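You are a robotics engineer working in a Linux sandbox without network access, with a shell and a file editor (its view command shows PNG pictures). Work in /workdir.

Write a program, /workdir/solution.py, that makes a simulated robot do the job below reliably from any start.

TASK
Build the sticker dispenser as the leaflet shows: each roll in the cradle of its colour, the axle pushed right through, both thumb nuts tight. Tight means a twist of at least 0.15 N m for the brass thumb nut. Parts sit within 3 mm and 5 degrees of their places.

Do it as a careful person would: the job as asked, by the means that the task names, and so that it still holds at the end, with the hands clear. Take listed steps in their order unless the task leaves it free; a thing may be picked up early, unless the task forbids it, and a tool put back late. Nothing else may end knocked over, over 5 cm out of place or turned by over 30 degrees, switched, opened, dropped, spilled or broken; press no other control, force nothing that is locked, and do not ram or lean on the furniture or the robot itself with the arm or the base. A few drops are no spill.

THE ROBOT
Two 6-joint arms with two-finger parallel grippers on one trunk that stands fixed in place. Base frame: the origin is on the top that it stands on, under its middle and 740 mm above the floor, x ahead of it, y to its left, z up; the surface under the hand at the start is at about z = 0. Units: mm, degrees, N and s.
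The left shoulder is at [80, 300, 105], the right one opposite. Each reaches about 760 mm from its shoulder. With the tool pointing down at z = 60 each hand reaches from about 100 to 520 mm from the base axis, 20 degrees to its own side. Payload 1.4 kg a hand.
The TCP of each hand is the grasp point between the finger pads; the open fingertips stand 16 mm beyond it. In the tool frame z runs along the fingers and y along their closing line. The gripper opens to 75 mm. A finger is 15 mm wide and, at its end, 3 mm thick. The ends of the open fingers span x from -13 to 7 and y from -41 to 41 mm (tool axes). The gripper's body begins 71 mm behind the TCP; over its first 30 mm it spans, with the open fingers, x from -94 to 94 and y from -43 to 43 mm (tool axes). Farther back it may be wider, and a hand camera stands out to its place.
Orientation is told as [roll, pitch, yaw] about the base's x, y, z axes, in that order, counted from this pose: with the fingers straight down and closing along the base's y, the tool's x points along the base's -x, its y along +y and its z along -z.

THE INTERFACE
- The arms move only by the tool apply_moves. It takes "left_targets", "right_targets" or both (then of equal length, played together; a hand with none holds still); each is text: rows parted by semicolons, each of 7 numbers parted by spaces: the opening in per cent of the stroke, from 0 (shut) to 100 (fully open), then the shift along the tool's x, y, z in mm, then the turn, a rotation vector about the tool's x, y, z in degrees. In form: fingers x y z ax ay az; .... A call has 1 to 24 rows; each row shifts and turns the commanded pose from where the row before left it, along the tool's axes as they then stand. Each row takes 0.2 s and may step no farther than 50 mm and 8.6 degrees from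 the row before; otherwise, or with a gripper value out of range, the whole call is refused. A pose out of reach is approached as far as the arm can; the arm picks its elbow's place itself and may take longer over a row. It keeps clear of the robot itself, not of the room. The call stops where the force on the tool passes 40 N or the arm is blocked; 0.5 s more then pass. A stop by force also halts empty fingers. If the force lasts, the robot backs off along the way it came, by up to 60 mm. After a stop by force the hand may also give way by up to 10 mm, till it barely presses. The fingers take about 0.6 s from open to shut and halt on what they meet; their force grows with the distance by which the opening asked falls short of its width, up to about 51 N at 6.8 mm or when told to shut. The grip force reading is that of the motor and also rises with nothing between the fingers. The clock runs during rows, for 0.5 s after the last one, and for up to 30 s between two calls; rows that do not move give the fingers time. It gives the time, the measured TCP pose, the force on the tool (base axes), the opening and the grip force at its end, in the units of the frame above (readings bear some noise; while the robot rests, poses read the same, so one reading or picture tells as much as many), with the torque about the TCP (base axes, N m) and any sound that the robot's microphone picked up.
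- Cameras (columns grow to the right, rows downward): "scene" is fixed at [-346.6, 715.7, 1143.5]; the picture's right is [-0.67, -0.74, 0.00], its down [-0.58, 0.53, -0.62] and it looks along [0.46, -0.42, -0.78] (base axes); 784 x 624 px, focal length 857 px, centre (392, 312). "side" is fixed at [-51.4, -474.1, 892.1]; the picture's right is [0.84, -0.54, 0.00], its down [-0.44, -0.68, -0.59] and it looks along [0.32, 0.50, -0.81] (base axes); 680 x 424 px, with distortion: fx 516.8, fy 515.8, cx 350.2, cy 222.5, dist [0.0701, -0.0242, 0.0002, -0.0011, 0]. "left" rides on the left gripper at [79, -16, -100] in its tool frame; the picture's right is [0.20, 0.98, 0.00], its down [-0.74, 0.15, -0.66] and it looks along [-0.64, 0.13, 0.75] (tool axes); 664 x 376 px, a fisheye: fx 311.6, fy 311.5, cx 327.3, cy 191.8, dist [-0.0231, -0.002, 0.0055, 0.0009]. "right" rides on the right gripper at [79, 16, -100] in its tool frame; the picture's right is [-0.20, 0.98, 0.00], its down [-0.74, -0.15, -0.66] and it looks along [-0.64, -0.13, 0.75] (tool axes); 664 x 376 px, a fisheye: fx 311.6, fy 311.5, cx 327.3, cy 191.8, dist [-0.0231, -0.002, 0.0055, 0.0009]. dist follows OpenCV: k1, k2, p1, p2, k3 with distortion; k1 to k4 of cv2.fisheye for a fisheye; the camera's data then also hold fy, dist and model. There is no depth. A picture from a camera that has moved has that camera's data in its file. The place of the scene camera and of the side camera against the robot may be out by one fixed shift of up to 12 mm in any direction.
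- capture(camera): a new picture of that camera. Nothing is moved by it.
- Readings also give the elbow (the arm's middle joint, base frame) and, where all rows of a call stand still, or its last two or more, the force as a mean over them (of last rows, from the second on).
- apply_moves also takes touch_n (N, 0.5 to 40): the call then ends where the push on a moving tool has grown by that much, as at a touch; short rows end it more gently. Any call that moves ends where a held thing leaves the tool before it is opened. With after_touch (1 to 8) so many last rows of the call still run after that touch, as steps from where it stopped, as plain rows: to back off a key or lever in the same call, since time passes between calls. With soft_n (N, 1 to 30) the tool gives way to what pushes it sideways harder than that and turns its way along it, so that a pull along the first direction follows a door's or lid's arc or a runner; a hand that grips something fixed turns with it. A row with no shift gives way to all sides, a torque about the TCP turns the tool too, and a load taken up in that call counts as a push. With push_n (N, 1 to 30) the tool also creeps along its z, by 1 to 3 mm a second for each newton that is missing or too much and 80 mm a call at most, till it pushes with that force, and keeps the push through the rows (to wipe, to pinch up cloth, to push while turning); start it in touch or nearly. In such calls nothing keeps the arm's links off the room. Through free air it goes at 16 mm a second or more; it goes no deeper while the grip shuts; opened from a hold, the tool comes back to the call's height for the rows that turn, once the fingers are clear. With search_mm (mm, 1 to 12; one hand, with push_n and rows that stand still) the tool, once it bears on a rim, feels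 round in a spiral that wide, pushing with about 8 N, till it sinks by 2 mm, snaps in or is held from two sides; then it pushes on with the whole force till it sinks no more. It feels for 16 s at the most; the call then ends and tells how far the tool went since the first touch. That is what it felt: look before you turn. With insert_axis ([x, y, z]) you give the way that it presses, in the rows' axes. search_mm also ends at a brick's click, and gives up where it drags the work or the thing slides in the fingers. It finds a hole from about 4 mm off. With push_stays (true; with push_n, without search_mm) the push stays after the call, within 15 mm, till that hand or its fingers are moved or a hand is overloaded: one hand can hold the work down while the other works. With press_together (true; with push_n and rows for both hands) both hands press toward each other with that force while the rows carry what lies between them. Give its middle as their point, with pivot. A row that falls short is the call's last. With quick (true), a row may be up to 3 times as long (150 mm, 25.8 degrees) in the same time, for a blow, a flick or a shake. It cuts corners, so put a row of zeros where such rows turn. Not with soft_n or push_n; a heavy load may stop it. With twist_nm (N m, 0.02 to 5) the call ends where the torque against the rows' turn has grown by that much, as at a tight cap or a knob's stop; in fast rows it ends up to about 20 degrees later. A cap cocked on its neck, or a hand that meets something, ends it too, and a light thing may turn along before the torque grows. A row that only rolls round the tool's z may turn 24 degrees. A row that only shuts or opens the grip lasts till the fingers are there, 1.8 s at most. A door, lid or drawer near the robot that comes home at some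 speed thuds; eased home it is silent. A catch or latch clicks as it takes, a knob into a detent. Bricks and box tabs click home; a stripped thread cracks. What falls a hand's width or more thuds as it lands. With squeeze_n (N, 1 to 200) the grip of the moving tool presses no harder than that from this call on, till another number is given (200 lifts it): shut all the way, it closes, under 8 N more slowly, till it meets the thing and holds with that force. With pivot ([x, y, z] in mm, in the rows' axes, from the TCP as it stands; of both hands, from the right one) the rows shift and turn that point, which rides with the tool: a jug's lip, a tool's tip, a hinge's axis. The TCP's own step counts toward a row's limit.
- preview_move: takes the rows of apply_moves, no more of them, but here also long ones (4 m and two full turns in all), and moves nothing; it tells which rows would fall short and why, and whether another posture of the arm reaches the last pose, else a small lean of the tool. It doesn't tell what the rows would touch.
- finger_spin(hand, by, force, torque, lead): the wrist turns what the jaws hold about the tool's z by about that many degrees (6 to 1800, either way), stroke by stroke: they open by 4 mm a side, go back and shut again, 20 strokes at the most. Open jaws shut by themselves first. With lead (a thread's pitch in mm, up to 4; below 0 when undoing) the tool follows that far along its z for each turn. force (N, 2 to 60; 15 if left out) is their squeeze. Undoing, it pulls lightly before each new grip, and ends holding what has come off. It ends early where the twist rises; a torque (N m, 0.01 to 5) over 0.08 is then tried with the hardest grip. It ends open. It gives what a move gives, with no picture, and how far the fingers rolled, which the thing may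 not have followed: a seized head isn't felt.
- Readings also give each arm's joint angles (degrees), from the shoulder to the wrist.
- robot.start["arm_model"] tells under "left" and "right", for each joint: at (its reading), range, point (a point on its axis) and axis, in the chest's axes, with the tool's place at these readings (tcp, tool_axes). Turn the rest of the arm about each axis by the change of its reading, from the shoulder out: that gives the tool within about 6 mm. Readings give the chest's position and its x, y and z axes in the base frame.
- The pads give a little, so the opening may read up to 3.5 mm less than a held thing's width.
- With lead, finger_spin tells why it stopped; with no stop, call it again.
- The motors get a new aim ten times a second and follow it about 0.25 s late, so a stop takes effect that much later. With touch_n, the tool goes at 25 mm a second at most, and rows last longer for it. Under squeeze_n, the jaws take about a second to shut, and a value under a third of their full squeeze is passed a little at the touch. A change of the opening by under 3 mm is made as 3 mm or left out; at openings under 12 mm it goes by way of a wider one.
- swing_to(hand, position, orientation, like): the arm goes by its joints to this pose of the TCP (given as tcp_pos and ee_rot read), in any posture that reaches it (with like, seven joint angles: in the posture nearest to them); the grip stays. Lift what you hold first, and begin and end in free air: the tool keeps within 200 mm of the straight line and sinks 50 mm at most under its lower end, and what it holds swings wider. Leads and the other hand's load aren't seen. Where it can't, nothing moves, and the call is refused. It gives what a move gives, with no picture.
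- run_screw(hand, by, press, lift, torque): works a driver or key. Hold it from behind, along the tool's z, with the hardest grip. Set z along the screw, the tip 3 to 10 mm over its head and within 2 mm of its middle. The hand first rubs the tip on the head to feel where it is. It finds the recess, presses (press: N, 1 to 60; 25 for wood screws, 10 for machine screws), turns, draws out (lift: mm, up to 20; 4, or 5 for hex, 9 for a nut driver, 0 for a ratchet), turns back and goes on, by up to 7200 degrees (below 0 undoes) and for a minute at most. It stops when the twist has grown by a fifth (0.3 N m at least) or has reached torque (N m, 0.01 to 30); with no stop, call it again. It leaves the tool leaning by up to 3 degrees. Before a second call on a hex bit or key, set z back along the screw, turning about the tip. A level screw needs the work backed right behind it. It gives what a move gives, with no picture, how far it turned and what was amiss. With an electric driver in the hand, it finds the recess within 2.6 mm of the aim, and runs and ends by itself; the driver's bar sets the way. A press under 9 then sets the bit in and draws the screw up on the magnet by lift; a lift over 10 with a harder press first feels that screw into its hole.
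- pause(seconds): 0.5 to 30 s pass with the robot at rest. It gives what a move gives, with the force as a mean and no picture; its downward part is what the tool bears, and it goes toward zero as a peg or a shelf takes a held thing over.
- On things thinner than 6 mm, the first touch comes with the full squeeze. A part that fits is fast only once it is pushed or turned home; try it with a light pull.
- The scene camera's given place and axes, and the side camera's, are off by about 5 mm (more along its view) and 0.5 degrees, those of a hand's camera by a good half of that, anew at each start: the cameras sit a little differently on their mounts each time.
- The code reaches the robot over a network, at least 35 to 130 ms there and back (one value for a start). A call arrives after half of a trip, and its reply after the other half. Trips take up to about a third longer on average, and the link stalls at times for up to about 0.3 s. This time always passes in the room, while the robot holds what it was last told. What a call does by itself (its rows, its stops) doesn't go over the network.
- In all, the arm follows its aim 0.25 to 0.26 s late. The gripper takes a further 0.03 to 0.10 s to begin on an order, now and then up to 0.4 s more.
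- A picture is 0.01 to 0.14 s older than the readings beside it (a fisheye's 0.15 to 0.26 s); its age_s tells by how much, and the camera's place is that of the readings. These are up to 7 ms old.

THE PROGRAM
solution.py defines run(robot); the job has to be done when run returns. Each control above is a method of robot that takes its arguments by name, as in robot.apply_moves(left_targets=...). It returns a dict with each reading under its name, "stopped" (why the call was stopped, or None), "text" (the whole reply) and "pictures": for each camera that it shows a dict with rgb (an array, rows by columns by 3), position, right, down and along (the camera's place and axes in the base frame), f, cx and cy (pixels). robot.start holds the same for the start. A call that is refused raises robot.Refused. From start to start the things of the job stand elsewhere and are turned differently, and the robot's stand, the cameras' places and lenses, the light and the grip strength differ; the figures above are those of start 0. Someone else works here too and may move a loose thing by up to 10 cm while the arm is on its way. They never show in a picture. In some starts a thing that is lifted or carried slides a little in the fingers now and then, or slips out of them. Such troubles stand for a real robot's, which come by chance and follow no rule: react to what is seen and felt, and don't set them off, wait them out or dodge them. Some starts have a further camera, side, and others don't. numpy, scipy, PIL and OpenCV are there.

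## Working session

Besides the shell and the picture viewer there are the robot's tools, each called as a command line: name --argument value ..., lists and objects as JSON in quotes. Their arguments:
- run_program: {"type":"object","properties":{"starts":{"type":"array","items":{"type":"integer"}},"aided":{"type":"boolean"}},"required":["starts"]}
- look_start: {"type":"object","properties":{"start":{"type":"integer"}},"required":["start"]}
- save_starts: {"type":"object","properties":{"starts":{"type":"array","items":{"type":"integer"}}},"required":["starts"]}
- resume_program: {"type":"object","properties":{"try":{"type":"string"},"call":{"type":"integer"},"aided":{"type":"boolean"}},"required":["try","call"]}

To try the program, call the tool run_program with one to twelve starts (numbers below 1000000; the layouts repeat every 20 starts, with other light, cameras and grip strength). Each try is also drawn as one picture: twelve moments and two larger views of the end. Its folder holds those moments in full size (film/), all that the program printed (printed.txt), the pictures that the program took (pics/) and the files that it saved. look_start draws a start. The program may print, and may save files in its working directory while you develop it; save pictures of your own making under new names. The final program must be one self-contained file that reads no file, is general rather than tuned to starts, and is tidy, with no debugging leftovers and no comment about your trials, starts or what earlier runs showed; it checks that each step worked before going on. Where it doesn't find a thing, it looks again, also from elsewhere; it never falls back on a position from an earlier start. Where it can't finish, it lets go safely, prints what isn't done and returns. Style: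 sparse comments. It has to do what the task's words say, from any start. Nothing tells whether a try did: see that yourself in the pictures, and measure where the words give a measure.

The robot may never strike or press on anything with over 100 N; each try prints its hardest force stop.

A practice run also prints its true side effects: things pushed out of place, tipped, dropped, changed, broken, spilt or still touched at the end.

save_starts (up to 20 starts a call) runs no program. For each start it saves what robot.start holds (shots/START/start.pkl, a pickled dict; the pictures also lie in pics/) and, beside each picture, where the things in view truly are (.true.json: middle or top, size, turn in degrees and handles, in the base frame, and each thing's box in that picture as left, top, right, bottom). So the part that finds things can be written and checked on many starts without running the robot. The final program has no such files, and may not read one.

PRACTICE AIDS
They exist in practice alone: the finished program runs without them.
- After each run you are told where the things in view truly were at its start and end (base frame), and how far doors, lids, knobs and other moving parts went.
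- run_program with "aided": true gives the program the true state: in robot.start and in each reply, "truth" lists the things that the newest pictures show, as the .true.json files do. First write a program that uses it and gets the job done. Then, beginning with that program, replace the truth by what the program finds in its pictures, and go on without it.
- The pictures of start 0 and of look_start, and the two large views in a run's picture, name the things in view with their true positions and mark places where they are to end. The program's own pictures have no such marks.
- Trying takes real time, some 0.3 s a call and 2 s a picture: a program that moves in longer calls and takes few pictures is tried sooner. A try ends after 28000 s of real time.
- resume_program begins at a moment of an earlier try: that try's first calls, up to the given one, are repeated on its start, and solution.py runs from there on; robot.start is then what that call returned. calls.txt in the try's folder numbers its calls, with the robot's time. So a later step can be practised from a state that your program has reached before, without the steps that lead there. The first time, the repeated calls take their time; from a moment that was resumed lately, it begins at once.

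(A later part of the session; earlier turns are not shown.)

run_program --starts '[80,63,64,65,67,69,70,71,74,75,73,61]'

```text
start 80: the program ran to its end; ended at 4784 s after 2473 calls; force stops 0; side effects: none; picture: runs/026_start80/film.png
truly, at the start (base frame, mm): divider plate middle [340.0, 490.0, 36.0], turned 0.0 degrees; divider plate middle [340.0, 451.0, 36.0], turned 0.0 degrees; divider plate middle [340.0, 412.0, 36.0], turned 0.0 degrees; divider plate middle [340.0, 373.0, 36.0], turned 0.0 degrees; divider plate middle [340.0, 334.0, 36.0], turned 0.0 degrees; divider plate middle [340.0, 295.0, 36.0], turned 0.0 degrees; divider plate middle [340.0, 256.0, 36.0], turned 0.0 degrees; purple sticker roll middle [425.0, -251.0, 40.0], turned 125.0 degrees; yellow sticker roll middle [265.0, -135.0, 40.0], turned -90.0 degrees; green sticker roll middle [404.0, -335.0, 40.0], turned -107.0 degrees; blue sticker roll middle [373.0, -80.0, 40.0], turned -58.0 degrees; red sticker roll middle [215.0, -297.0, 40.0], turned 93.0 degrees; orange sticker roll middle [203.0, -204.0, 40.0], turned 23.0 degrees; steel axle middle [410.0, 80.0, 28.0], turned -90.0 degrees; peel bar middle [200.0, 375.0, 27.0], turned -90.0 degrees; brass thumb nut middle [147.0, -176.0, 18.0], turned -84.0 degrees
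truly, at the end (base frame, mm): divider plate middle [280.0, 180.0, 46.0], turned 1.0 degrees; divider plate middle [281.0, 147.0, 46.0], turned 1.0 degrees; divider plate middle [281.0, 114.0, 46.0], turned 1.0 degrees; divider plate middle [281.0, 81.0, 46.0], turned 1.0 degrees; divider plate middle [281.0, 48.0, 46.0], turned 1.0 degrees; divider plate middle [282.0, 15.0, 46.0], turned 1.0 degrees; divider plate middle [282.0, -18.0, 46.0], turned 1.0 degrees; purple sticker roll middle [281.0, 165.0, 58.0], turned -90.0 degrees; yellow sticker roll middle [282.0, 131.0, 58.0], turned -90.0 degrees; green sticker roll middle [281.0, 97.0, 58.0], turned -90.0 degrees; blue sticker roll middle [282.0, 65.0, 58.0], turned 90.0 degrees; red sticker roll middle [281.0, 31.0, 58.0], turned -89.0 degrees; orange sticker roll middle [282.0, 0.0, 58.0], turned 90.0 degrees; steel axle middle [281.0, 80.0, 57.0], turned -89.0 degrees; peel bar middle [219.0, 81.0, 41.0], turned 91.0 degrees; brass thumb nut middle [218.0, 194.0, 49.0], turned 124.0 degrees

start 63: the program ran to its end; ended at 737 s after 433 calls; force stops 0; side effects: none; picture: runs/026_start63/film.png
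truly, at the start (base frame, mm): divider plate middle [340.0, 490.0, 36.0], turned 0.0 degrees; divider plate middle [340.0, 451.0, 36.0], turned 0.0 degrees; divider plate middle [340.0, 412.0, 36.0], turned 0.0 degrees; divider plate middle [340.0, 373.0, 36.0], turned 0.0 degrees; divider plate middle [340.0, 334.0, 36.0], turned 0.0 degrees; divider plate middle [340.0, 295.0, 36.0], turned 0.0 degrees; divider plate middle [340.0, 256.0, 36.0], turned 0.0 degrees; purple sticker roll middle [388.0, -273.0, 40.0], turned -4.0 degrees; yellow sticker roll middle [260.0, -101.0, 40.0], turned 8.0 degrees; green sticker roll middle [398.0, -336.0, 40.0], turned 113.0 degrees; blue sticker roll middle [413.0, -122.0, 40.0], turned -153.0 degrees; red sticker roll middle [308.0, -319.0, 40.0], turned -7.0 degrees; orange sticker roll middle [265.0, -220.0, 40.0], turned -90.0 degrees; steel axle middle [410.0, 80.0, 28.0], turned -90.0 degrees; peel bar middle [200.0, 375.0, 27.0], turned -90.0 degrees; brass thumb nut middle [129.0, -175.0, 11.0], turned -118.0 degrees
truly, at the end (base frame, mm): divider plate middle [280.0, 179.0, 46.0], turned 0.0 degrees; divider plate middle [279.0, 146.0, 46.0], turned 0.0 degrees; divider plate middle [280.0, 113.0, 46.0], turned 0.0 degrees; divider plate middle [280.0, 80.0, 46.0], turned 0.0 degrees; divider plate middle [279.0, 47.0, 46.0], turned 0.0 degrees; divider plate middle [280.0, 14.0, 46.0], turned 0.0 degrees; divider plate middle [280.0, -19.0, 46.0], turned 0.0 degrees; purple sticker roll middle [279.0, 162.0, 58.0], turned 90.0 degrees; yellow sticker roll middle [281.0, 130.0, 58.0], turned -90.0 degrees; green sticker roll middle [280.0, 98.0, 58.0], turned -90.0 degrees; blue sticker roll middle [281.0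, 64.0, 58.0], turned -90.0 degrees; red sticker roll middle [279.0, 32.0, 58.0], turned 90.0 degrees; orange sticker roll middle [279.0, -1.0, 58.0], turned -90.0 degrees; steel axle middle [279.0, 68.0, 57.0], turned -90.0 degrees; peel bar middle [200.0, 375.0, 27.0], turned -90.0 degrees; brass thumb nut middle [129.0, -175.0, 11.0], turned -117.0 degrees

start 64: the program did not end by itself; ended at 831 s after 462 calls; force stops 0; side effects: sd axle is still touched; picture: runs/026_start64/film.png
truly, at the start (base frame, mm): divider plate middle [390.0, 540.0, 36.0], turned 0.0 degrees; divider plate middle [390.0, 501.0, 36.0], turned 0.0 degrees; divider plate middle [390.0, 462.0, 36.0], turned 0.0 degrees; divider plate middle [390.0, 423.0, 36.0], turned 0.0 degrees; divider plate middle [390.0, 384.0, 36.0], turned 0.0 degrees; divider plate middle [390.0, 345.0, 36.0], turned 0.0 degrees; divider plate middle [390.0, 306.0, 36.0], turned 0.0 degrees; purple sticker roll middle [474.0, -168.0, 40.0], turned -89.0 degrees; yellow sticker roll middle [315.0, -85.0, 40.0], turned -90.0 degrees; green sticker roll middle [435.0, -288.0, 40.0], turned 98.0 degrees; blue sticker roll middle [412.0, -48.0, 40.0], turned 115.0 degrees; red sticker roll middle [356.0, -264.0, 40.0], turned -167.0 degrees; orange sticker roll middle [315.0, -170.0, 40.0], turned -90.0 degrees; steel axle middle [460.0, 130.0, 28.0], turned -90.0 degrees; peel bar middle [250.0, 425.0, 27.0], turned -90.0 degrees; brass thumb nut middle [176.0, -127.0, 6.0], turned 29.0 degrees
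truly, at the end (base frame, mm): divider plate middle [329.0, 236.0, 46.0], turned 0.0 degrees; divider plate middle [389.0, 219.0, 46.0], turned 21.0 degrees; divider plate middle [390.0, 191.0, 50.0], turned -22.0 degrees; divider plate middle [391.0, 158.0, 46.0], turned -4.0 degrees; divider plate middle [402.0, 128.0, 43.0], turned 0.0 degrees; divider plate middle [410.0, 99.0, 42.0], turned 2.0 degrees; divider plate middle [421.0, 62.0, 32.0], turned 8.0 degrees; purple sticker roll middle [377.0, 237.0, 59.0], turned 124.0 degrees; yellow sticker roll middle [418.0, 207.0, 41.0], turned -78.0 degrees; green sticker roll middle [403.0, 173.0, 41.0], turned -78.0 degrees; blue sticker roll middle [405.0, 143.0, 41.0], turned 102.0 degrees; red sticker roll middle [408.0, 113.0, 41.0], turned -78.0 degrees; orange sticker roll middle [413.0, 84.0, 41.0], turned -78.0 degrees; steel axle middle [327.0, -82.0, 60.0], turned -89.0 degrees; peel bar middle [250.0, 426.0, 27.0], turned -90.0 degrees; brass thumb nut middle [176.0, -127.0, 6.0], turned 29.0 degrees
 [ 0.35 -0.11  0.47  0.09 -0.11  0.07] 
[775] pic 126 left kit 0.64/596 [ 0.08 -0.14 -0.13  0.05 -0.01  0.04] 
  held axle 0.64/240 v2 sure at [   0.8 -251.4   30.2   -7.7    0.    -0.9] hold [-83.1  -1.3  90.1] chg [1.7 1.5 1. ]
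    line err [-0.9 -3.4 -2.8 -1.5  0.3  0.2] F [2.6, -1.9, 1.5]
    line err [-1.2 -3.4 -3.2 -1.4  0.3  0.4] F [1.1, -0.3, -0.2]
    shake [-1.2 -3.4 -3.2 -1.4  0.3  0.4] -> [-1.9 -2.2 -3.1 -1.   0.3  0.3]
    shake [-1.9 -2.2 -3.1 -1.   0.3  0.3] -> [ 0.3 -1.1 -1.6 -0.6  0.1  0.1]
    shake [ 0.3 -1.1 -1.6 -0.6  0.1  0.1] -> [-0.  -0.6 -0.7 -0.1  0.3  0. ]
[790] pic 127 right kit 0.51/272 [-0.72  1.78  0.48  0.25  0.05  0.31] 
[790] pic 128 left kit 0.60/450 [ 0.16  0.09  0.3  -0.05 -0.11  0.01] 
  held axle 0.69/287 v2 sure at [  -0.5 -230.2   -1.6   -0.3    0.    -0.2] hold [-82.   -2.4  91.6] chg [1.1 1.5 0.5]
    shake [-0.8  1.6 -1.1 -0.3  0.3 -0.2] -> [-0.3 -1.8 -0.4 -0.1  0.  -0.4]
    shake [-0.3 -1.8 -0.4 -0.1  0.  -0.4] -> [ 0.4 -0.3 -0.3 -0.2 -0.1 -0.1]
    shake [ 0.4 -0.3 -0.3 -0.2 -0.1 -0.1] -> [-0.5  0.1 -1.4 -0.1  0.2  0.1]
[802] pic 129 right kit 0.54/326 [-0.38  1.48  0.24  0.11 -0.02  0.33] 
  LOOSEN ('left', 0.016)
[802] pic 130 left kit 0.61/427 [ 0.17 -0.63  0.51 -0.11 -0.11  0.01] 
  held axle 0.65/281 v2 sure at [  -1.6 -230.2   -1.5   -0.1    0.     0.3] hold [-81.7  -2.6  91.9] chg [0.3 0.2 0.1]
    shake [-1.   1.5 -1.4 -0.1  0.2  0.3] -> [ 0.5 -0.5 -0.2 -0.1 -0.1 -0.1]
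    shake [ 0.5 -0.5 -0.2 -0.1 -0.1 -0.1] -> [-0.6  0.2  0.4 -0.1  0.  -0.1]
[810] pic 131 right kit 0.51/329 [-0.37  1.27  0.2   0.08  0.01  0.32] 
[810] pic 132 left kit 0.60/564 [ 0.1   0.18  0.19 -0.05 -0.01 -0.03] 
  held axle 0.74/301 v2 sure at [  -2.  -230.1    1.4    0.     0.     0.4] hold [-82.4  -2.1  91.4] chg [-0.7 -0.5 -0.1]
    shake [-1.2  1.6  1.2  0.  -0.   0.4] -> [-0.1 -1.4 -0.3  0.1  0.  -0.3]
    shake [-0.1 -1.4 -0.3  0.1  0.  -0.3] -> [ 0.5  0.2 -0.  -0.2 -0.1  0. ]
    shake [ 0.5  0.2 -0.  -0.2 -0.1  0. ] -> [-0.9  0.3  0.3 -0.1  0.2  0. ]
[821] pic 133 right kit 0.53/364 [-0.1   1.11  0.01  0.07 -0.02  0.24] 
[821] pic 134 left kit 0.58/525 [ 0.06  0.13  0.21 -0.05 -0.02 -0.03] 
  held axle 0.67/274 v2 sure at [  -1.5 -230.    -0.    -0.1    0.     0.2] hold [-82.3  -2.2  91.8] chg [0.1 0.5 0.1]
  [828] travel left [ 20. -20.  95.  80.   0.   0.] err [ 0.2  0.4  0.3  0.1 -0.3  0.3]
    line err [ 0.4 -1.4 -0.  -0.1  0.2 -0. ] F [3.6, -1.6, -1.0]
  BASE SLID (array([11.1 ,  2.97,  0.  ,  0.  ,  0.  , -6.04]),)

start 65: the program ran to its end; ended at 942 s after 527 calls; force stops 0; side effects: none; picture: runs/026_start65/film.png
truly, at the start (base frame, mm): divider plate middle [390.0, 540.0, 36.0], turned 0.0 degrees; divider plate middle [390.0, 501.0, 36.0], turned 0.0 degrees; divider plate middle [390.0, 462.0, 36.0], turned 0.0 degrees; divider plate middle [390.0, 423.0, 36.0], turned 0.0 degrees; divider plate middle [390.0, 384.0, 36.0], turned 0.0 degrees; divider plate middle [390.0, 345.0, 36.0], turned 0.0 degrees; divider plate middle [390.0, 306.0, 36.0], turned 0.0 degrees; purple sticker roll middle [431.0, -205.0, 40.0], turned 71.0 degrees; yellow sticker roll middle [315.0, -85.0, 40.0], turned -90.0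 degrees; green sticker roll middle [391.0, -293.0, 40.0], turned 123.0 degrees; blue sticker roll middle [437.0, -56.0, 40.0], turned -24.0 degrees; red sticker roll middle [270.0, -284.0, 40.0], turned -17.0 degrees; orange sticker roll middle [325.0, -225.0, 40.0], turned -1.0 degrees; steel axle middle [460.0, 130.0, 28.0], turned -90.0 degrees; peel bar middle [250.0, 425.0, 27.0], turned -90.0 degrees; brass thumb nut middle [230.0, -130.0, 18.0], turned -90.0 degrees
truly, at the end (base frame, mm): divider plate middle [330.0, 229.0, 46.0], turned 0.0 degrees; divider plate middle [330.0, 196.0, 46.0], turned 0.0 degrees; divider plate middle [330.0, 163.0, 46.0], turned 0.0 degrees; divider plate middle [330.0, 130.0, 46.0], turned 0.0 degrees; divider plate middle [330.0, 97.0, 46.0], turned 0.0 degrees; divider plate middle [330.0, 64.0, 46.0], turned 0.0 degrees; divider plate middle [330.0, 31.0, 46.0], turned 0.0 degrees; purple sticker roll middle [330.0, 213.0, 58.0], turned 90.0 degrees; yellow sticker roll middle [329.0, 179.0, 58.0], turned -90.0 degrees; green sticker roll middle [329.0, 148.0, 58.0], turned -90.0 degrees; blue sticker roll middle [329.0, 115.0, 58.0], turned -90.0 degrees; red sticker roll middle [329.0, 82.0, 58.0], turned 90.0 degrees; orange sticker roll middle [330.0, 49.0, 58.0], turned 90.0 degrees; steel axle middle [331.0, 130.0, 57.0], turned -90.0 degrees; peel bar middle [258.0, 428.0, 34.0], turned -91.0 degrees; brass thumb nut middle [230.0, -130.0, 18.0], turned -90.0 degrees

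start 67: the program ran to its end; ended at 1910 s after 1317 calls; force stops 0; side effects: none; picture: runs/026_start67/film.png
truly, at the start (base frame, mm): divider plate middle [390.0, 440.0, 36.0], turned 0.0 degrees; divider plate middle [390.0, 401.0, 36.0], turned 0.0 degrees; divider plate middle [390.0, 362.0, 36.0], turned 0.0 degrees; divider plate middle [390.0, 323.0, 36.0], turned 0.0 degrees; divider plate middle [390.0, 284.0, 36.0], turned 0.0 degrees; divider plate middle [390.0, 245.0, 36.0], turned 0.0 degrees; divider plate middle [390.0, 206.0, 36.0], turned 0.0 degrees; purple sticker roll middle [461.0, -246.0, 40.0], turned 71.0 degrees; yellow sticker roll middle [313.0, -163.0, 40.0], turned -2.0 degrees; green sticker roll middle [403.0, -382.0, 40.0], turned 101.0 degrees; blue sticker roll middle [475.0, -155.0, 40.0], turned 79.0 degrees; red sticker roll middle [312.0, -380.0, 40.0], turned 47.0 degrees; orange sticker roll middle [271.0, -300.0, 40.0], turned -29.0 degrees; steel axle middle [460.0, 30.0, 28.0], turned -90.0 degrees; peel bar middle [250.0, 325.0, 27.0], turned -90.0 degrees; brass thumb nut middle [230.0, -230.0, 18.0], turned -90.0 degrees
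truly, at the end (base frame, mm): divider plate middle [329.0, 130.0, 46.0], turned 0.0 degrees; divider plate middle [330.0, 97.0, 46.0], turned 0.0 degrees; divider plate middle [329.0, 64.0, 46.0], turned 0.0 degrees; divider plate middle [329.0, 31.0, 46.0], turned 0.0 degrees; divider plate middle [329.0, -2.0, 46.0], turned 0.0 degrees; divider plate middle [329.0, -35.0, 46.0], turned 0.0 degrees; divider plate middle [329.0, -68.0, 46.0], turned 0.0 degrees; purple sticker roll middle [329.0, 115.0, 58.0], turned 90.0 degrees; yellow sticker roll middle [330.0, 79.0, 58.0], turned 90.0 degrees; green sticker roll middle [329.0, 48.0, 58.0], turned -90.0 degrees; blue sticker roll middle [330.0, 16.0, 58.0], turned 90.0 degrees; red sticker roll middle [329.0, -19.0, 58.0], turned 90.0 degrees; orange sticker roll middle [329.0, -53.0, 58.0], turned 90.0 degrees; steel axle middle [329.0, 30.0, 57.0], turned -90.0 degrees; peel bar middle [267.0, 31.0, 40.0], turned 90.0 degrees; brass thumb nut middle [268.0, 145.0, 49.0], turned -44.0 degrees

start 69: the program ran to its end; ended at 2073 s after 1320 calls; force stops 0; side effects: none; picture: runs/026_start69/film.png
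truly, at the start (base frame, mm): divider plate middle [390.0, 440.0, 36.0], turned 0.0 degrees; divider plate middle [390.0, 401.0, 36.0], turned 0.0 degrees; divider plate middle [390.0, 362.0, 36.0], turned 0.0 degrees; divider plate middle [390.0, 323.0, 36.0], turned 0.0 degrees; divider plate middle [390.0, 284.0, 36.0], turned 0.0 degrees; divider plate middle [390.0, 245.0, 36.0], turned 0.0 degrees; divider plate middle [390.0, 206.0, 36.0], turned 0.0 degrees; purple sticker roll middle [552.0, -290.0, 28.0], turned 73.0 degrees; yellow sticker roll middle [314.0, -145.0, 40.0], turned 119.0 degrees; green sticker roll middle [398.0, -386.0, 40.0], turned -101.0 degrees; blue sticker roll middle [480.0, -182.0, 40.0], turned 23.0 degrees; red sticker roll middle [352.0, -328.0, 40.0], turned -79.0 degrees; orange sticker roll middle [315.0, -270.0, 40.0], turned -90.0 degrees; steel axle middle [460.0, 30.0, 28.0], turned -90.0 degrees; peel bar middle [250.0, 325.0, 27.0], turned -90.0 degrees; brass thumb nut middle [230.0, -230.0, 18.0], turned -90.0 degrees
truly, at the end (base frame, mm): divider plate middle [330.0, 130.0, 46.0], turned 0.0 degrees; divider plate middle [329.0, 97.0, 46.0], turned 0.0 degrees; divider plate middle [329.0, 64.0, 46.0], turned 0.0 degrees; divider plate middle [329.0, 31.0, 46.0], turned 0.0 degrees; divider plate middle [329.0, -2.0, 46.0], turned 0.0 degrees; divider plate middle [329.0, -35.0, 46.0], turned 0.0 degrees; divider plate middle [329.0, -68.0, 46.0], turned 0.0 degrees; purple sticker roll middle [330.0, 113.0, 58.0], turned 90.0 degrees; yellow sticker roll middle [330.0, 81.0, 58.0], turned 89.0 degrees; green sticker roll middle [329.0, 49.0, 58.0], turned 90.0 degrees; blue sticker roll middle [329.0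, 16.0, 58.0], turned 90.0 degrees; red sticker roll middle [329.0, -18.0, 58.0], turned 90.0 degrees; orange sticker roll middle [328.0, -51.0, 58.0], turned -90.0 degrees; steel axle middle [330.0, 31.0, 57.0], turned -90.0 degrees; peel bar middle [267.0, 33.0, 40.0], turned 90.0 degrees; brass thumb nut middle [268.0, 146.0, 49.0], turned -54.0 degrees

start 70: the program ran to its end; ended at 1954 s after 1177 calls; force stops 0; side effects: none; picture: runs/026_start70/film.png
truly, at the start (base frame, mm): divider plate middle [390.0, 440.0, 36.0], turned 0.0 degrees; divider plate middle [390.0, 401.0, 36.0], turned 0.0 degrees; divider plate middle [390.0, 362.0, 36.0], turned 0.0 degrees; divider plate middle [390.0, 323.0, 36.0], turned 0.0 degrees; divider plate middle [390.0, 284.0, 36.0], turned 0.0 degrees; divider plate middle [390.0, 245.0, 36.0], turned 0.0 degrees; divider plate middle [390.0, 206.0, 36.0], turned 0.0 degrees; purple sticker roll middle [398.0, -313.0, 40.0], turned -72.0 degrees; yellow sticker roll middle [301.0, -148.0, 40.0], turned -79.0 degrees; green sticker roll middle [479.0, -334.0, 40.0], turned 60.0 degrees; blue sticker roll middle [442.0, -160.0, 40.0], turned 93.0 degrees; red sticker roll middle [332.0, -389.0, 40.0], turned 14.0 degrees; orange sticker roll middle [315.0, -270.0, 40.0], turned -90.0 degrees; steel axle middle [460.0, 30.0, 28.0], turned -90.0 degrees; peel bar middle [250.0, 325.0, 27.0], turned -90.0 degrees; brass thumb nut middle [230.0, -230.0, 18.0], turned -90.0 degrees
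truly, at the end (base frame, mm): divider plate middle [329.0, 130.0, 46.0], turned 0.0 degrees; divider plate middle [329.0, 97.0, 46.0], turned 0.0 degrees; divider plate middle [329.0, 63.0, 46.0], turned 0.0 degrees; divider plate middle [329.0, 31.0, 46.0], turned 0.0 degrees; divider plate middle [329.0, -2.0, 46.0], turned 0.0 degrees; divider plate middle [329.0, -35.0, 46.0], turned 0.0 degrees; divider plate middle [329.0, -69.0, 46.0], turned 0.0 degrees; purple sticker roll middle [330.0, 115.0, 58.0], turned 90.0 degrees; yellow sticker roll middle [330.0, 82.0, 58.0], turned -90.0 degrees; green sticker roll middle [330.0, 48.0, 58.0], turned 90.0 degrees; blue sticker roll middle [329.0, 14.0, 58.0], turned 90.0 degrees; red sticker roll middle [330.0, -19.0, 58.0], turned 90.0 degrees; orange sticker roll middle [329.0, -53.0, 58.0], turned -90.0 degrees; steel axle middle [329.0, 29.0, 57.0], turned -90.0 degrees; peel bar middle [267.0, 30.0, 40.0], turned 90.0 degrees; brass thumb nut middle [268.0, -83.0, 49.0], turned 20.0 degrees

start 71: the program ran to its end; ended at 2086 s after 1341 calls; force stops 0; side effects: none; picture: runs/026_start71/film.png
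truly, at the start (base frame, mm): divider plate middle [390.0, 440.0, 36.0], turned 0.0 degrees; divider plate middle [390.0, 401.0, 36.0], turned 0.0 degrees; divider plate middle [390.0, 362.0, 36.0], turned 0.0 degrees; divider plate middle [390.0, 323.0, 36.0], turned 0.0 degrees; divider plate middle [390.0, 284.0, 36.0], turned 0.0 degrees; divider plate middle [390.0, 245.0, 36.0], turned 0.0 degrees; divider plate middle [390.0, 206.0, 36.0], turned 0.0 degrees; purple sticker roll middle [425.0, -270.0, 40.0], turned -90.0 degrees; yellow sticker roll middle [315.0, -185.0, 40.0], turned -90.0 degrees; green sticker roll middle [483.0, -330.0, 40.0], turned -39.0 degrees; blue sticker roll middle [407.0, -142.0, 40.0], turned -9.0 degrees; red sticker roll middle [343.0, -380.0, 40.0], turned -52.0 degrees; orange sticker roll middle [361.0, -298.0, 40.0], turned 163.0 degrees; steel axle middle [460.0, 30.0, 28.0], turned -90.0 degrees; peel bar middle [250.0, 325.0, 27.0], turned -90.0 degrees; brass thumb nut middle [230.0, -230.0, 18.0], turned -90.0 degrees
truly, at the end (base frame, mm): divider plate middle [329.0, 129.0, 46.0], turned 0.0 degrees; divider plate middle [330.0, 96.0, 46.0], turned 0.0 degrees; divider plate middle [329.0, 63.0, 46.0], turned 0.0 degrees; divider plate middle [329.0, 31.0, 46.0], turned 0.0 degrees; divider plate middle [329.0, -3.0, 46.0], turned 0.0 degrees; divider plate middle [329.0, -36.0, 46.0], turned 0.0 degrees; divider plate middle [329.0, -69.0, 46.0], turned 0.0 degrees; purple sticker roll middle [329.0, 115.0, 58.0], turned -91.0 degrees; yellow sticker roll middle [330.0, 79.0, 58.0], turned -90.0 degrees; green sticker roll middle [329.0, 48.0, 58.0], turned 90.0 degrees; blue sticker roll middle [329.0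, 15.0, 58.0], turned 90.0 degrees; red sticker roll middle [330.0, -18.0, 58.0], turned 90.0 degrees; orange sticker roll middle [328.0, -51.0, 58.0], turned -90.0 degrees; steel axle middle [329.0, 30.0, 57.0], turned -90.0 degrees; peel bar middle [267.0, 31.0, 40.0], turned 90.0 degrees; brass thumb nut middle [268.0, 145.0, 49.0], turned -48.0 degrees

start 74: the program ran to its end; ended at 2284 s after 1441 calls; force stops 0; side effects: none; picture: runs/026_start74/film.png
truly, at the start (base frame, mm): divider plate middle [390.0, 440.0, 36.0], turned 0.0 degrees; divider plate middle [390.0, 401.0, 36.0], turned 0.0 degrees; divider plate middle [390.0, 362.0, 36.0], turned 0.0 degrees; divider plate middle [390.0, 323.0, 36.0], turned 0.0 degrees; divider plate middle [390.0, 284.0, 36.0], turned 0.0 degrees; divider plate middle [390.0, 245.0, 36.0], turned 0.0 degrees; divider plate middle [390.0, 206.0, 36.0], turned 0.0 degrees; purple sticker roll middle [425.0, -270.0, 40.0], turned -90.0 degrees; yellow sticker roll middle [326.0, -145.0, 40.0], turned -142.0 degrees; green sticker roll middle [434.0, -411.0, 40.0], turned 6.0 degrees; blue sticker roll middle [429.0, -161.0, 40.0], turned 97.0 degrees; red sticker roll middle [326.0, -394.0, 40.0], turned 37.0 degrees; orange sticker roll middle [315.0, -270.0, 40.0], turned -90.0 degrees; steel axle middle [460.0, 30.0, 28.0], turned -90.0 degrees; peel bar middle [250.0, 325.0, 27.0], turned -90.0 degrees; brass thumb nut middle [230.0, -230.0, 18.0], turned -90.0 degrees
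truly, at the end (base frame, mm): divider plate middle [330.0, 130.0, 46.0], turned 0.0 degrees; divider plate middle [330.0, 97.0, 46.0], turned 0.0 degrees; divider plate middle [330.0, 64.0, 46.0], turned 0.0 degrees; divider plate middle [329.0, 31.0, 46.0], turned 0.0 degrees; divider plate middle [329.0, -2.0, 46.0], turned 0.0 degrees; divider plate middle [329.0, -35.0, 46.0], turned 0.0 degrees; divider plate middle [329.0, -68.0, 46.0], turned 0.0 degrees; purple sticker roll middle [329.0, 113.0, 58.0], turned -90.0 degrees; yellow sticker roll middle [330.0, 82.0, 58.0], turned -90.0 degrees; green sticker roll middle [328.0, 47.0, 58.0], turned -90.0 degrees; blue sticker roll middle [329.0, 16.0, 58.0], turned 90.0 degrees; red sticker roll middle [330.0, -17.0, 58.0], turned 90.0 degrees; orange sticker roll middle [329.0, -53.0, 58.0], turned -90.0 degrees; steel axle middle [329.0, 30.0, 57.0], turned -91.0 degrees; peel bar middle [267.0, 31.0, 40.0], turned 90.0 degrees; brass thumb nut middle [268.0, 145.0, 49.0], turned -123.0 degrees

start 75: the program ran to its end; ended at 1027 s after 501 calls; force stops 0; side effects: none; picture: runs/026_start75/film.png
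truly, at the start (base frame, mm): divider plate middle [340.0, 440.0, 36.0], turned 0.0 degrees; divider plate middle [340.0, 401.0, 36.0], turned 0.0 degrees; divider plate middle [340.0, 362.0, 36.0], turned 0.0 degrees; divider plate middle [340.0, 323.0, 36.0], turned 0.0 degrees; divider plate middle [340.0, 284.0, 36.0], turned 0.0 degrees; divider plate middle [340.0, 245.0, 36.0], turned 0.0 degrees; divider plate middle [340.0, 206.0, 36.0], turned 0.0 degrees; purple sticker roll middle [396.0, -245.0, 40.0], turned -90.0 degrees; yellow sticker roll middle [265.0, -185.0, 40.0], turned -90.0 degrees; green sticker roll middle [338.0, -376.0, 40.0], turned 6.0 degrees; blue sticker roll middle [369.0, -133.0, 40.0], turned -75.0 degrees; red sticker roll middle [262.0, -375.0, 40.0], turned 137.0 degrees; orange sticker roll middle [283.0, -305.0, 40.0], turned -136.0 degrees; steel axle middle [410.0, 30.0, 28.0], turned -90.0 degrees; peel bar middle [200.0, 325.0, 27.0], turned -90.0 degrees; brass thumb nut middle [125.0, -227.0, 6.0], turned 174.0 degrees
truly, at the end (base frame, mm): divider plate middle [279.0, 130.0, 46.0], turned 0.0 degrees; divider plate middle [280.0, 96.0, 46.0], turned 0.0 degrees; divider plate middle [280.0, 64.0, 46.0], turned 0.0 degrees; divider plate middle [280.0, 33.0, 46.0], turned 0.0 degrees; divider plate middle [280.0, 1.0, 47.0], turned 0.0 degrees; divider plate middle [280.0, -33.0, 46.0], turned 0.0 degrees; divider plate middle [287.0, -109.0, 38.0], turned 3.0 degrees; purple sticker roll middle [280.0, 114.0, 58.0], turned -90.0 degrees; yellow sticker roll middle [279.0, 81.0, 58.0], turned -90.0 degrees; green sticker roll middle [280.0, 51.0, 58.0], turned 90.0 degrees; blue sticker roll middle [279.0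, 18.0, 58.0], turned -90.0 degrees; red sticker roll middle [278.0, -9.0, 59.0], turned -90.0 degrees; orange sticker roll middle [282.0, -76.0, 57.0], turned -90.0 degrees; steel axle middle [278.0, -51.0, 76.0], turned -82.0 degrees; peel bar middle [200.0, 325.0, 27.0], turned -90.0 degrees; brass thumb nut middle [125.0, -227.0, 6.0], turned 174.0 degrees

start 73: the program ran to its end; ended at 2002 s after 1260 calls; force stops 0; side effects: none; picture: runs/026_start73/film.png
truly, at the start (base frame, mm): divider plate middle [340.0, 540.0, 36.0], turned 0.0 degrees; divider plate middle [340.0, 501.0, 36.0], turned 0.0 degrees; divider plate middle [340.0, 462.0, 36.0], turned 0.0 degrees; divider plate middle [340.0, 423.0, 36.0], turned 0.0 degrees; divider plate middle [340.0, 384.0, 36.0], turned 0.0 degrees; divider plate middle [340.0, 345.0, 36.0], turned 0.0 degrees; divider plate middle [340.0, 306.0, 36.0], turned 0.0 degrees; purple sticker roll middle [382.0, -210.0, 40.0], turned 81.0 degrees; yellow sticker roll middle [265.0, -85.0, 40.0], turned -90.0 degrees; green sticker roll middle [342.0, -294.0, 40.0], turned -149.0 degrees; blue sticker roll middle [381.0, -39.0, 40.0], turned -93.0 degrees; red sticker roll middle [246.0, -295.0, 40.0], turned -41.0 degrees; orange sticker roll middle [262.0, -149.0, 40.0], turned -109.0 degrees; steel axle middle [410.0, 130.0, 28.0], turned -90.0 degrees; peel bar middle [200.0, 425.0, 27.0], turned -90.0 degrees; brass thumb nut middle [180.0, -130.0, 18.0], turned -90.0 degrees
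truly, at the end (base frame, mm): divider plate middle [282.0, 229.0, 46.0], turned 0.0 degrees; divider plate middle [281.0, 196.0, 46.0], turned 0.0 degrees; divider plate middle [280.0, 163.0, 46.0], turned 0.0 degrees; divider plate middle [280.0, 130.0, 46.0], turned 0.0 degrees; divider plate middle [280.0, 97.0, 46.0], turned 0.0 degrees; divider plate middle [280.0, 64.0, 46.0], turned 0.0 degrees; divider plate middle [280.0, 31.0, 46.0], turned 0.0 degrees; purple sticker roll middle [280.0, 214.0, 58.0], turned 90.0 degrees; yellow sticker roll middle [280.0, 181.0, 58.0], turned -90.0 degrees; green sticker roll middle [282.0, 147.0, 58.0], turned -91.0 degrees; blue sticker roll middle [281.0, 115.0, 58.0], turned -90.0 degrees; red sticker roll middle [281.0, 82.0, 58.0], turned 89.0 degrees; orange sticker roll middle [280.0, 50.0, 58.0], turned -90.0 degrees; steel axle middle [281.0, 129.0, 57.0], turned -90.0 degrees; peel bar middle [219.0, 130.0, 40.0], turned 90.0 degrees; brass thumb nut middle [219.0, 245.0, 49.0], turned -31.0 degrees

start 61: the program ran to its end; ended at 1896 s after 1114 calls; force stops 0; side effects: none; picture: runs/026_start61/film.png
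truly, at the start (base frame, mm): divider plate middle [390.0, 490.0, 36.0], turned 0.0 degrees; divider plate middle [390.0, 451.0, 36.0], turned 0.0 degrees; divider plate middle [390.0, 412.0, 36.0], turned 0.0 degrees; divider plate middle [390.0, 373.0, 36.0], turned 0.0 degrees; divider plate middle [390.0, 334.0, 36.0], turned 0.0 degrees; divider plate middle [390.0, 295.0, 36.0], turned 0.0 degrees; divider plate middle [390.0, 256.0, 36.0], turned 0.0 degrees; purple sticker roll middle [482.0, -213.0, 40.0], turned -4.0 degrees; yellow sticker roll middle [315.0, -135.0, 40.0], turned -90.0 degrees; green sticker roll middle [474.0, -317.0, 40.0], turned -177.0 degrees; blue sticker roll middle [366.0, -76.0, 40.0], turned 85.0 degrees; red sticker roll middle [315.0, -305.0, 40.0], turned -90.0 degrees; orange sticker roll middle [322.0, -250.0, 40.0], turned -122.0 degrees; steel axle middle [460.0, 80.0, 28.0], turned -90.0 degrees; peel bar middle [250.0, 375.0, 27.0], turned -90.0 degrees; brass thumb nut middle [230.0, -180.0, 18.0], turned -90.0 degrees
truly, at the end (base frame, mm): divider plate middle [330.0, 179.0, 46.0], turned 0.0 degrees; divider plate middle [330.0, 146.0, 46.0], turned 0.0 degrees; divider plate middle [330.0, 113.0, 46.0], turned 0.0 degrees; divider plate middle [330.0, 80.0, 46.0], turned 0.0 degrees; divider plate middle [330.0, 48.0, 46.0], turned 0.0 degrees; divider plate middle [330.0, 14.0, 46.0], turned 0.0 degrees; divider plate middle [330.0, -19.0, 46.0], turned 0.0 degrees; purple sticker roll middle [330.0, 163.0, 58.0], turned 90.0 degrees; yellow sticker roll middle [330.0, 130.0, 58.0], turned -90.0 degrees; green sticker roll middle [330.0, 97.0, 58.0], turned -90.0 degrees; blue sticker roll middle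 [330.0, 65.0, 58.0], turned 90.0 degrees; red sticker roll middle [329.0, 33.0, 58.0], turned 90.0 degrees; orange sticker roll middle [330.0, -3.0, 58.0], turned -89.0 degrees; steel axle middle [329.0, 80.0, 57.0], turned -90.0 degrees; peel bar middle [267.0, 81.0, 40.0], turned 90.0 degrees; brass thumb nut middle [268.0, -34.0, 49.0], turned -111.0 degrees
```

```bash
cd /workdir; ls runs | tail -20; for s in 61 63 64 65 67 69 70 71 73 74 75 80; do echo "== $s"; grep -E "Trying again|Stopped|built|Not done|^END|BASE SLID|STRAIN|Traceback" runs/026_start$s/printed.txt | cut -c1-220 | head -24; done
```

```text
021_start41
022_start57
022_start58
022_start59
022_start60
023_start60
024_start60
025_start60
026_start61
026_start63
026_start64
026_start65
026_start67
026_start69
026_start70
026_start71
026_start73
026_start74
026_start75
026_start80
== 61
STRAIN left z 50.7 idle 0.10 most 0.25 turned 22
STRAIN left z 50.7 idle 0.10 most 0.35 turned 5
STRAIN left z 50.9 idle 0.10 most 0.39 turned 5
STRAIN left z 48.7 idle 0.10 most 0.32 turned 9
STRAIN left z 49.0 idle 0.10 most 0.36 turned 8
The dispenser is built.
END 1896
== 63
Traceback (most recent call last):
== 64
  BASE SLID (array([11.1 ,  2.97,  0.  ,  0.  ,  0.  , -6.04]),)
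== 65
Trying again: the peel bar slipped out.
Trying again: no hand can bring the peel bar to its place.
Trying again: no hand can bring the peel bar to its place.
Trying again: no hand can bring the peel bar to its place.
Trying again: no hand can bring the peel bar to its place.
Trying again: no hand can bring the peel bar to its place.
Trying again: no hand can bring the peel bar to its place.
Stopped: the peel bar could not be put in its place.
Not done: peel bar, thumb nut 1, thumb nut 2.
END 942
== 67
STRAIN left z 50.0 idle 0.12 most 0.33 turned 15
STRAIN left z 49.8 idle 0.12 most 0.29 turned 16
STRAIN right z 48.9 idle 0.10 most 0.31 turned 24
STRAIN right z 48.9 idle 0.10 most 0.37 turned 27
The dispenser is built.
END 1910
== 69
STRAIN left z 49.6 idle 0.09 most 0.22 turned 18
STRAIN left z 49.6 idle 0.09 most 0.29 turned 5
STRAIN left z 49.4 idle 0.09 most 0.39 turned 5
STRAIN right z 48.1 idle 0.10 most 0.37 turned 27
STRAIN right z 48.2 idle 0.10 most 0.36 turned 4
The dispenser is built.
END 2073
== 70
STRAIN left z 50.1 idle 0.08 most 0.27 turned 9
STRAIN left z 50.3 idle 0.08 most 0.34 turned 5
STRAIN left z 48.7 idle 0.08 most 0.32 turned 9
STRAIN left z 48.9 idle 0.08 most 0.31 turned 12
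The dispenser is built.
END 1954
== 71
STRAIN left z 50.1 idle 0.09 most 0.34 turned 16
STRAIN left z 50.0 idle 0.09 most 0.38 turned 20
Trying again: the thumb nut 2 slipped out.
STRAIN left z 49.1 idle 0.09 most 0.31 turned 21
STRAIN left z 49.0 idle 0.09 most 0.32 turned 27
The dispenser is built.
END 2086
== 73
Trying again: the red roll is not where it was.
STRAIN left z 50.1 idle 0.11 most 0.29 turned 9
STRAIN left z 49.9 idle 0.11 most 0.34 turned 4
Trying again: the thumb nut 2 is not where it was.
STRAIN left z 48.6 idle 0.11 most 0.31 turned 8
STRAIN left z 48.2 idle 0.11 most 0.37 turned 12
The dispenser is built.
END 2002
== 74
Trying again: the thumb nut 1 is not where it was.
STRAIN left z 49.8 idle 0.09 most 0.38 turned 16
STRAIN left z 49.9 idle 0.09 most 0.32 turned 5
  BASE SLID (array([ 2.45,  0.42,  0.  ,  0.  ,  0.  , -0.51]),)
Trying again: the thumb nut 2 is not on its stud.
STRAIN right z 50.9 idle 0.10 most 0.31 turned 19
STRAIN right z 51.0 idle 0.10 most 0.33 turned 20
  BASE SLID (array([-1.48, -1.09,  0.  ,  0.  ,  0.  ,  0.63]),)
The dispenser is built.
END 2284
== 75
Trying again: the axle is not where it was.
Trying again: no hand can bring the axle to its place.
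Trying again: no hand can bring the axle to its place.
Trying again: no hand can bring the axle to its place.
Trying again: no hand can bring the axle to its place.
Trying again: no hand can bring the axle to its place.
Trying again: no hand can bring the axle to its place.
Stopped: the axle could not be put in its place.
Not done: axle, peel bar, thumb nut 1, thumb nut 2.
END 1027
== 80
  BASE SLID (array([ 1.55, -0.28,  0.  ,  0.  ,  0.  ,  0.01]),)
STRAIN left z 50.2 idle 0.09 most 0.19 turned 14
STRAIN left z 50.4 idle 0.09 most 0.18 turned 18
STRAIN left z 50.3 idle 0.09 most 0.28 turned 5
Trying again: the right arm halted: out of reach.
  BASE SLID (array([-1.08,  0.59,  0.  ,  0.  ,  0.  , -0.21]),)
Trying again: the thumb nut 2 is not tight on the bar.
Trying again: the thumb nut 2 is not tight on the bar.
Trying again: the thumb nut 2 is not tight on the bar.
Trying again: the thumb nut 2 is not tight on the bar.
Trying again: the thumb nut 2 is not tight on the bar.
Trying again: the thumb nut 2 is not tight on the bar.
Stopped: the thumb nut 2 could not be put in its place.
Not done: thumb nut 2.
END 4784
```

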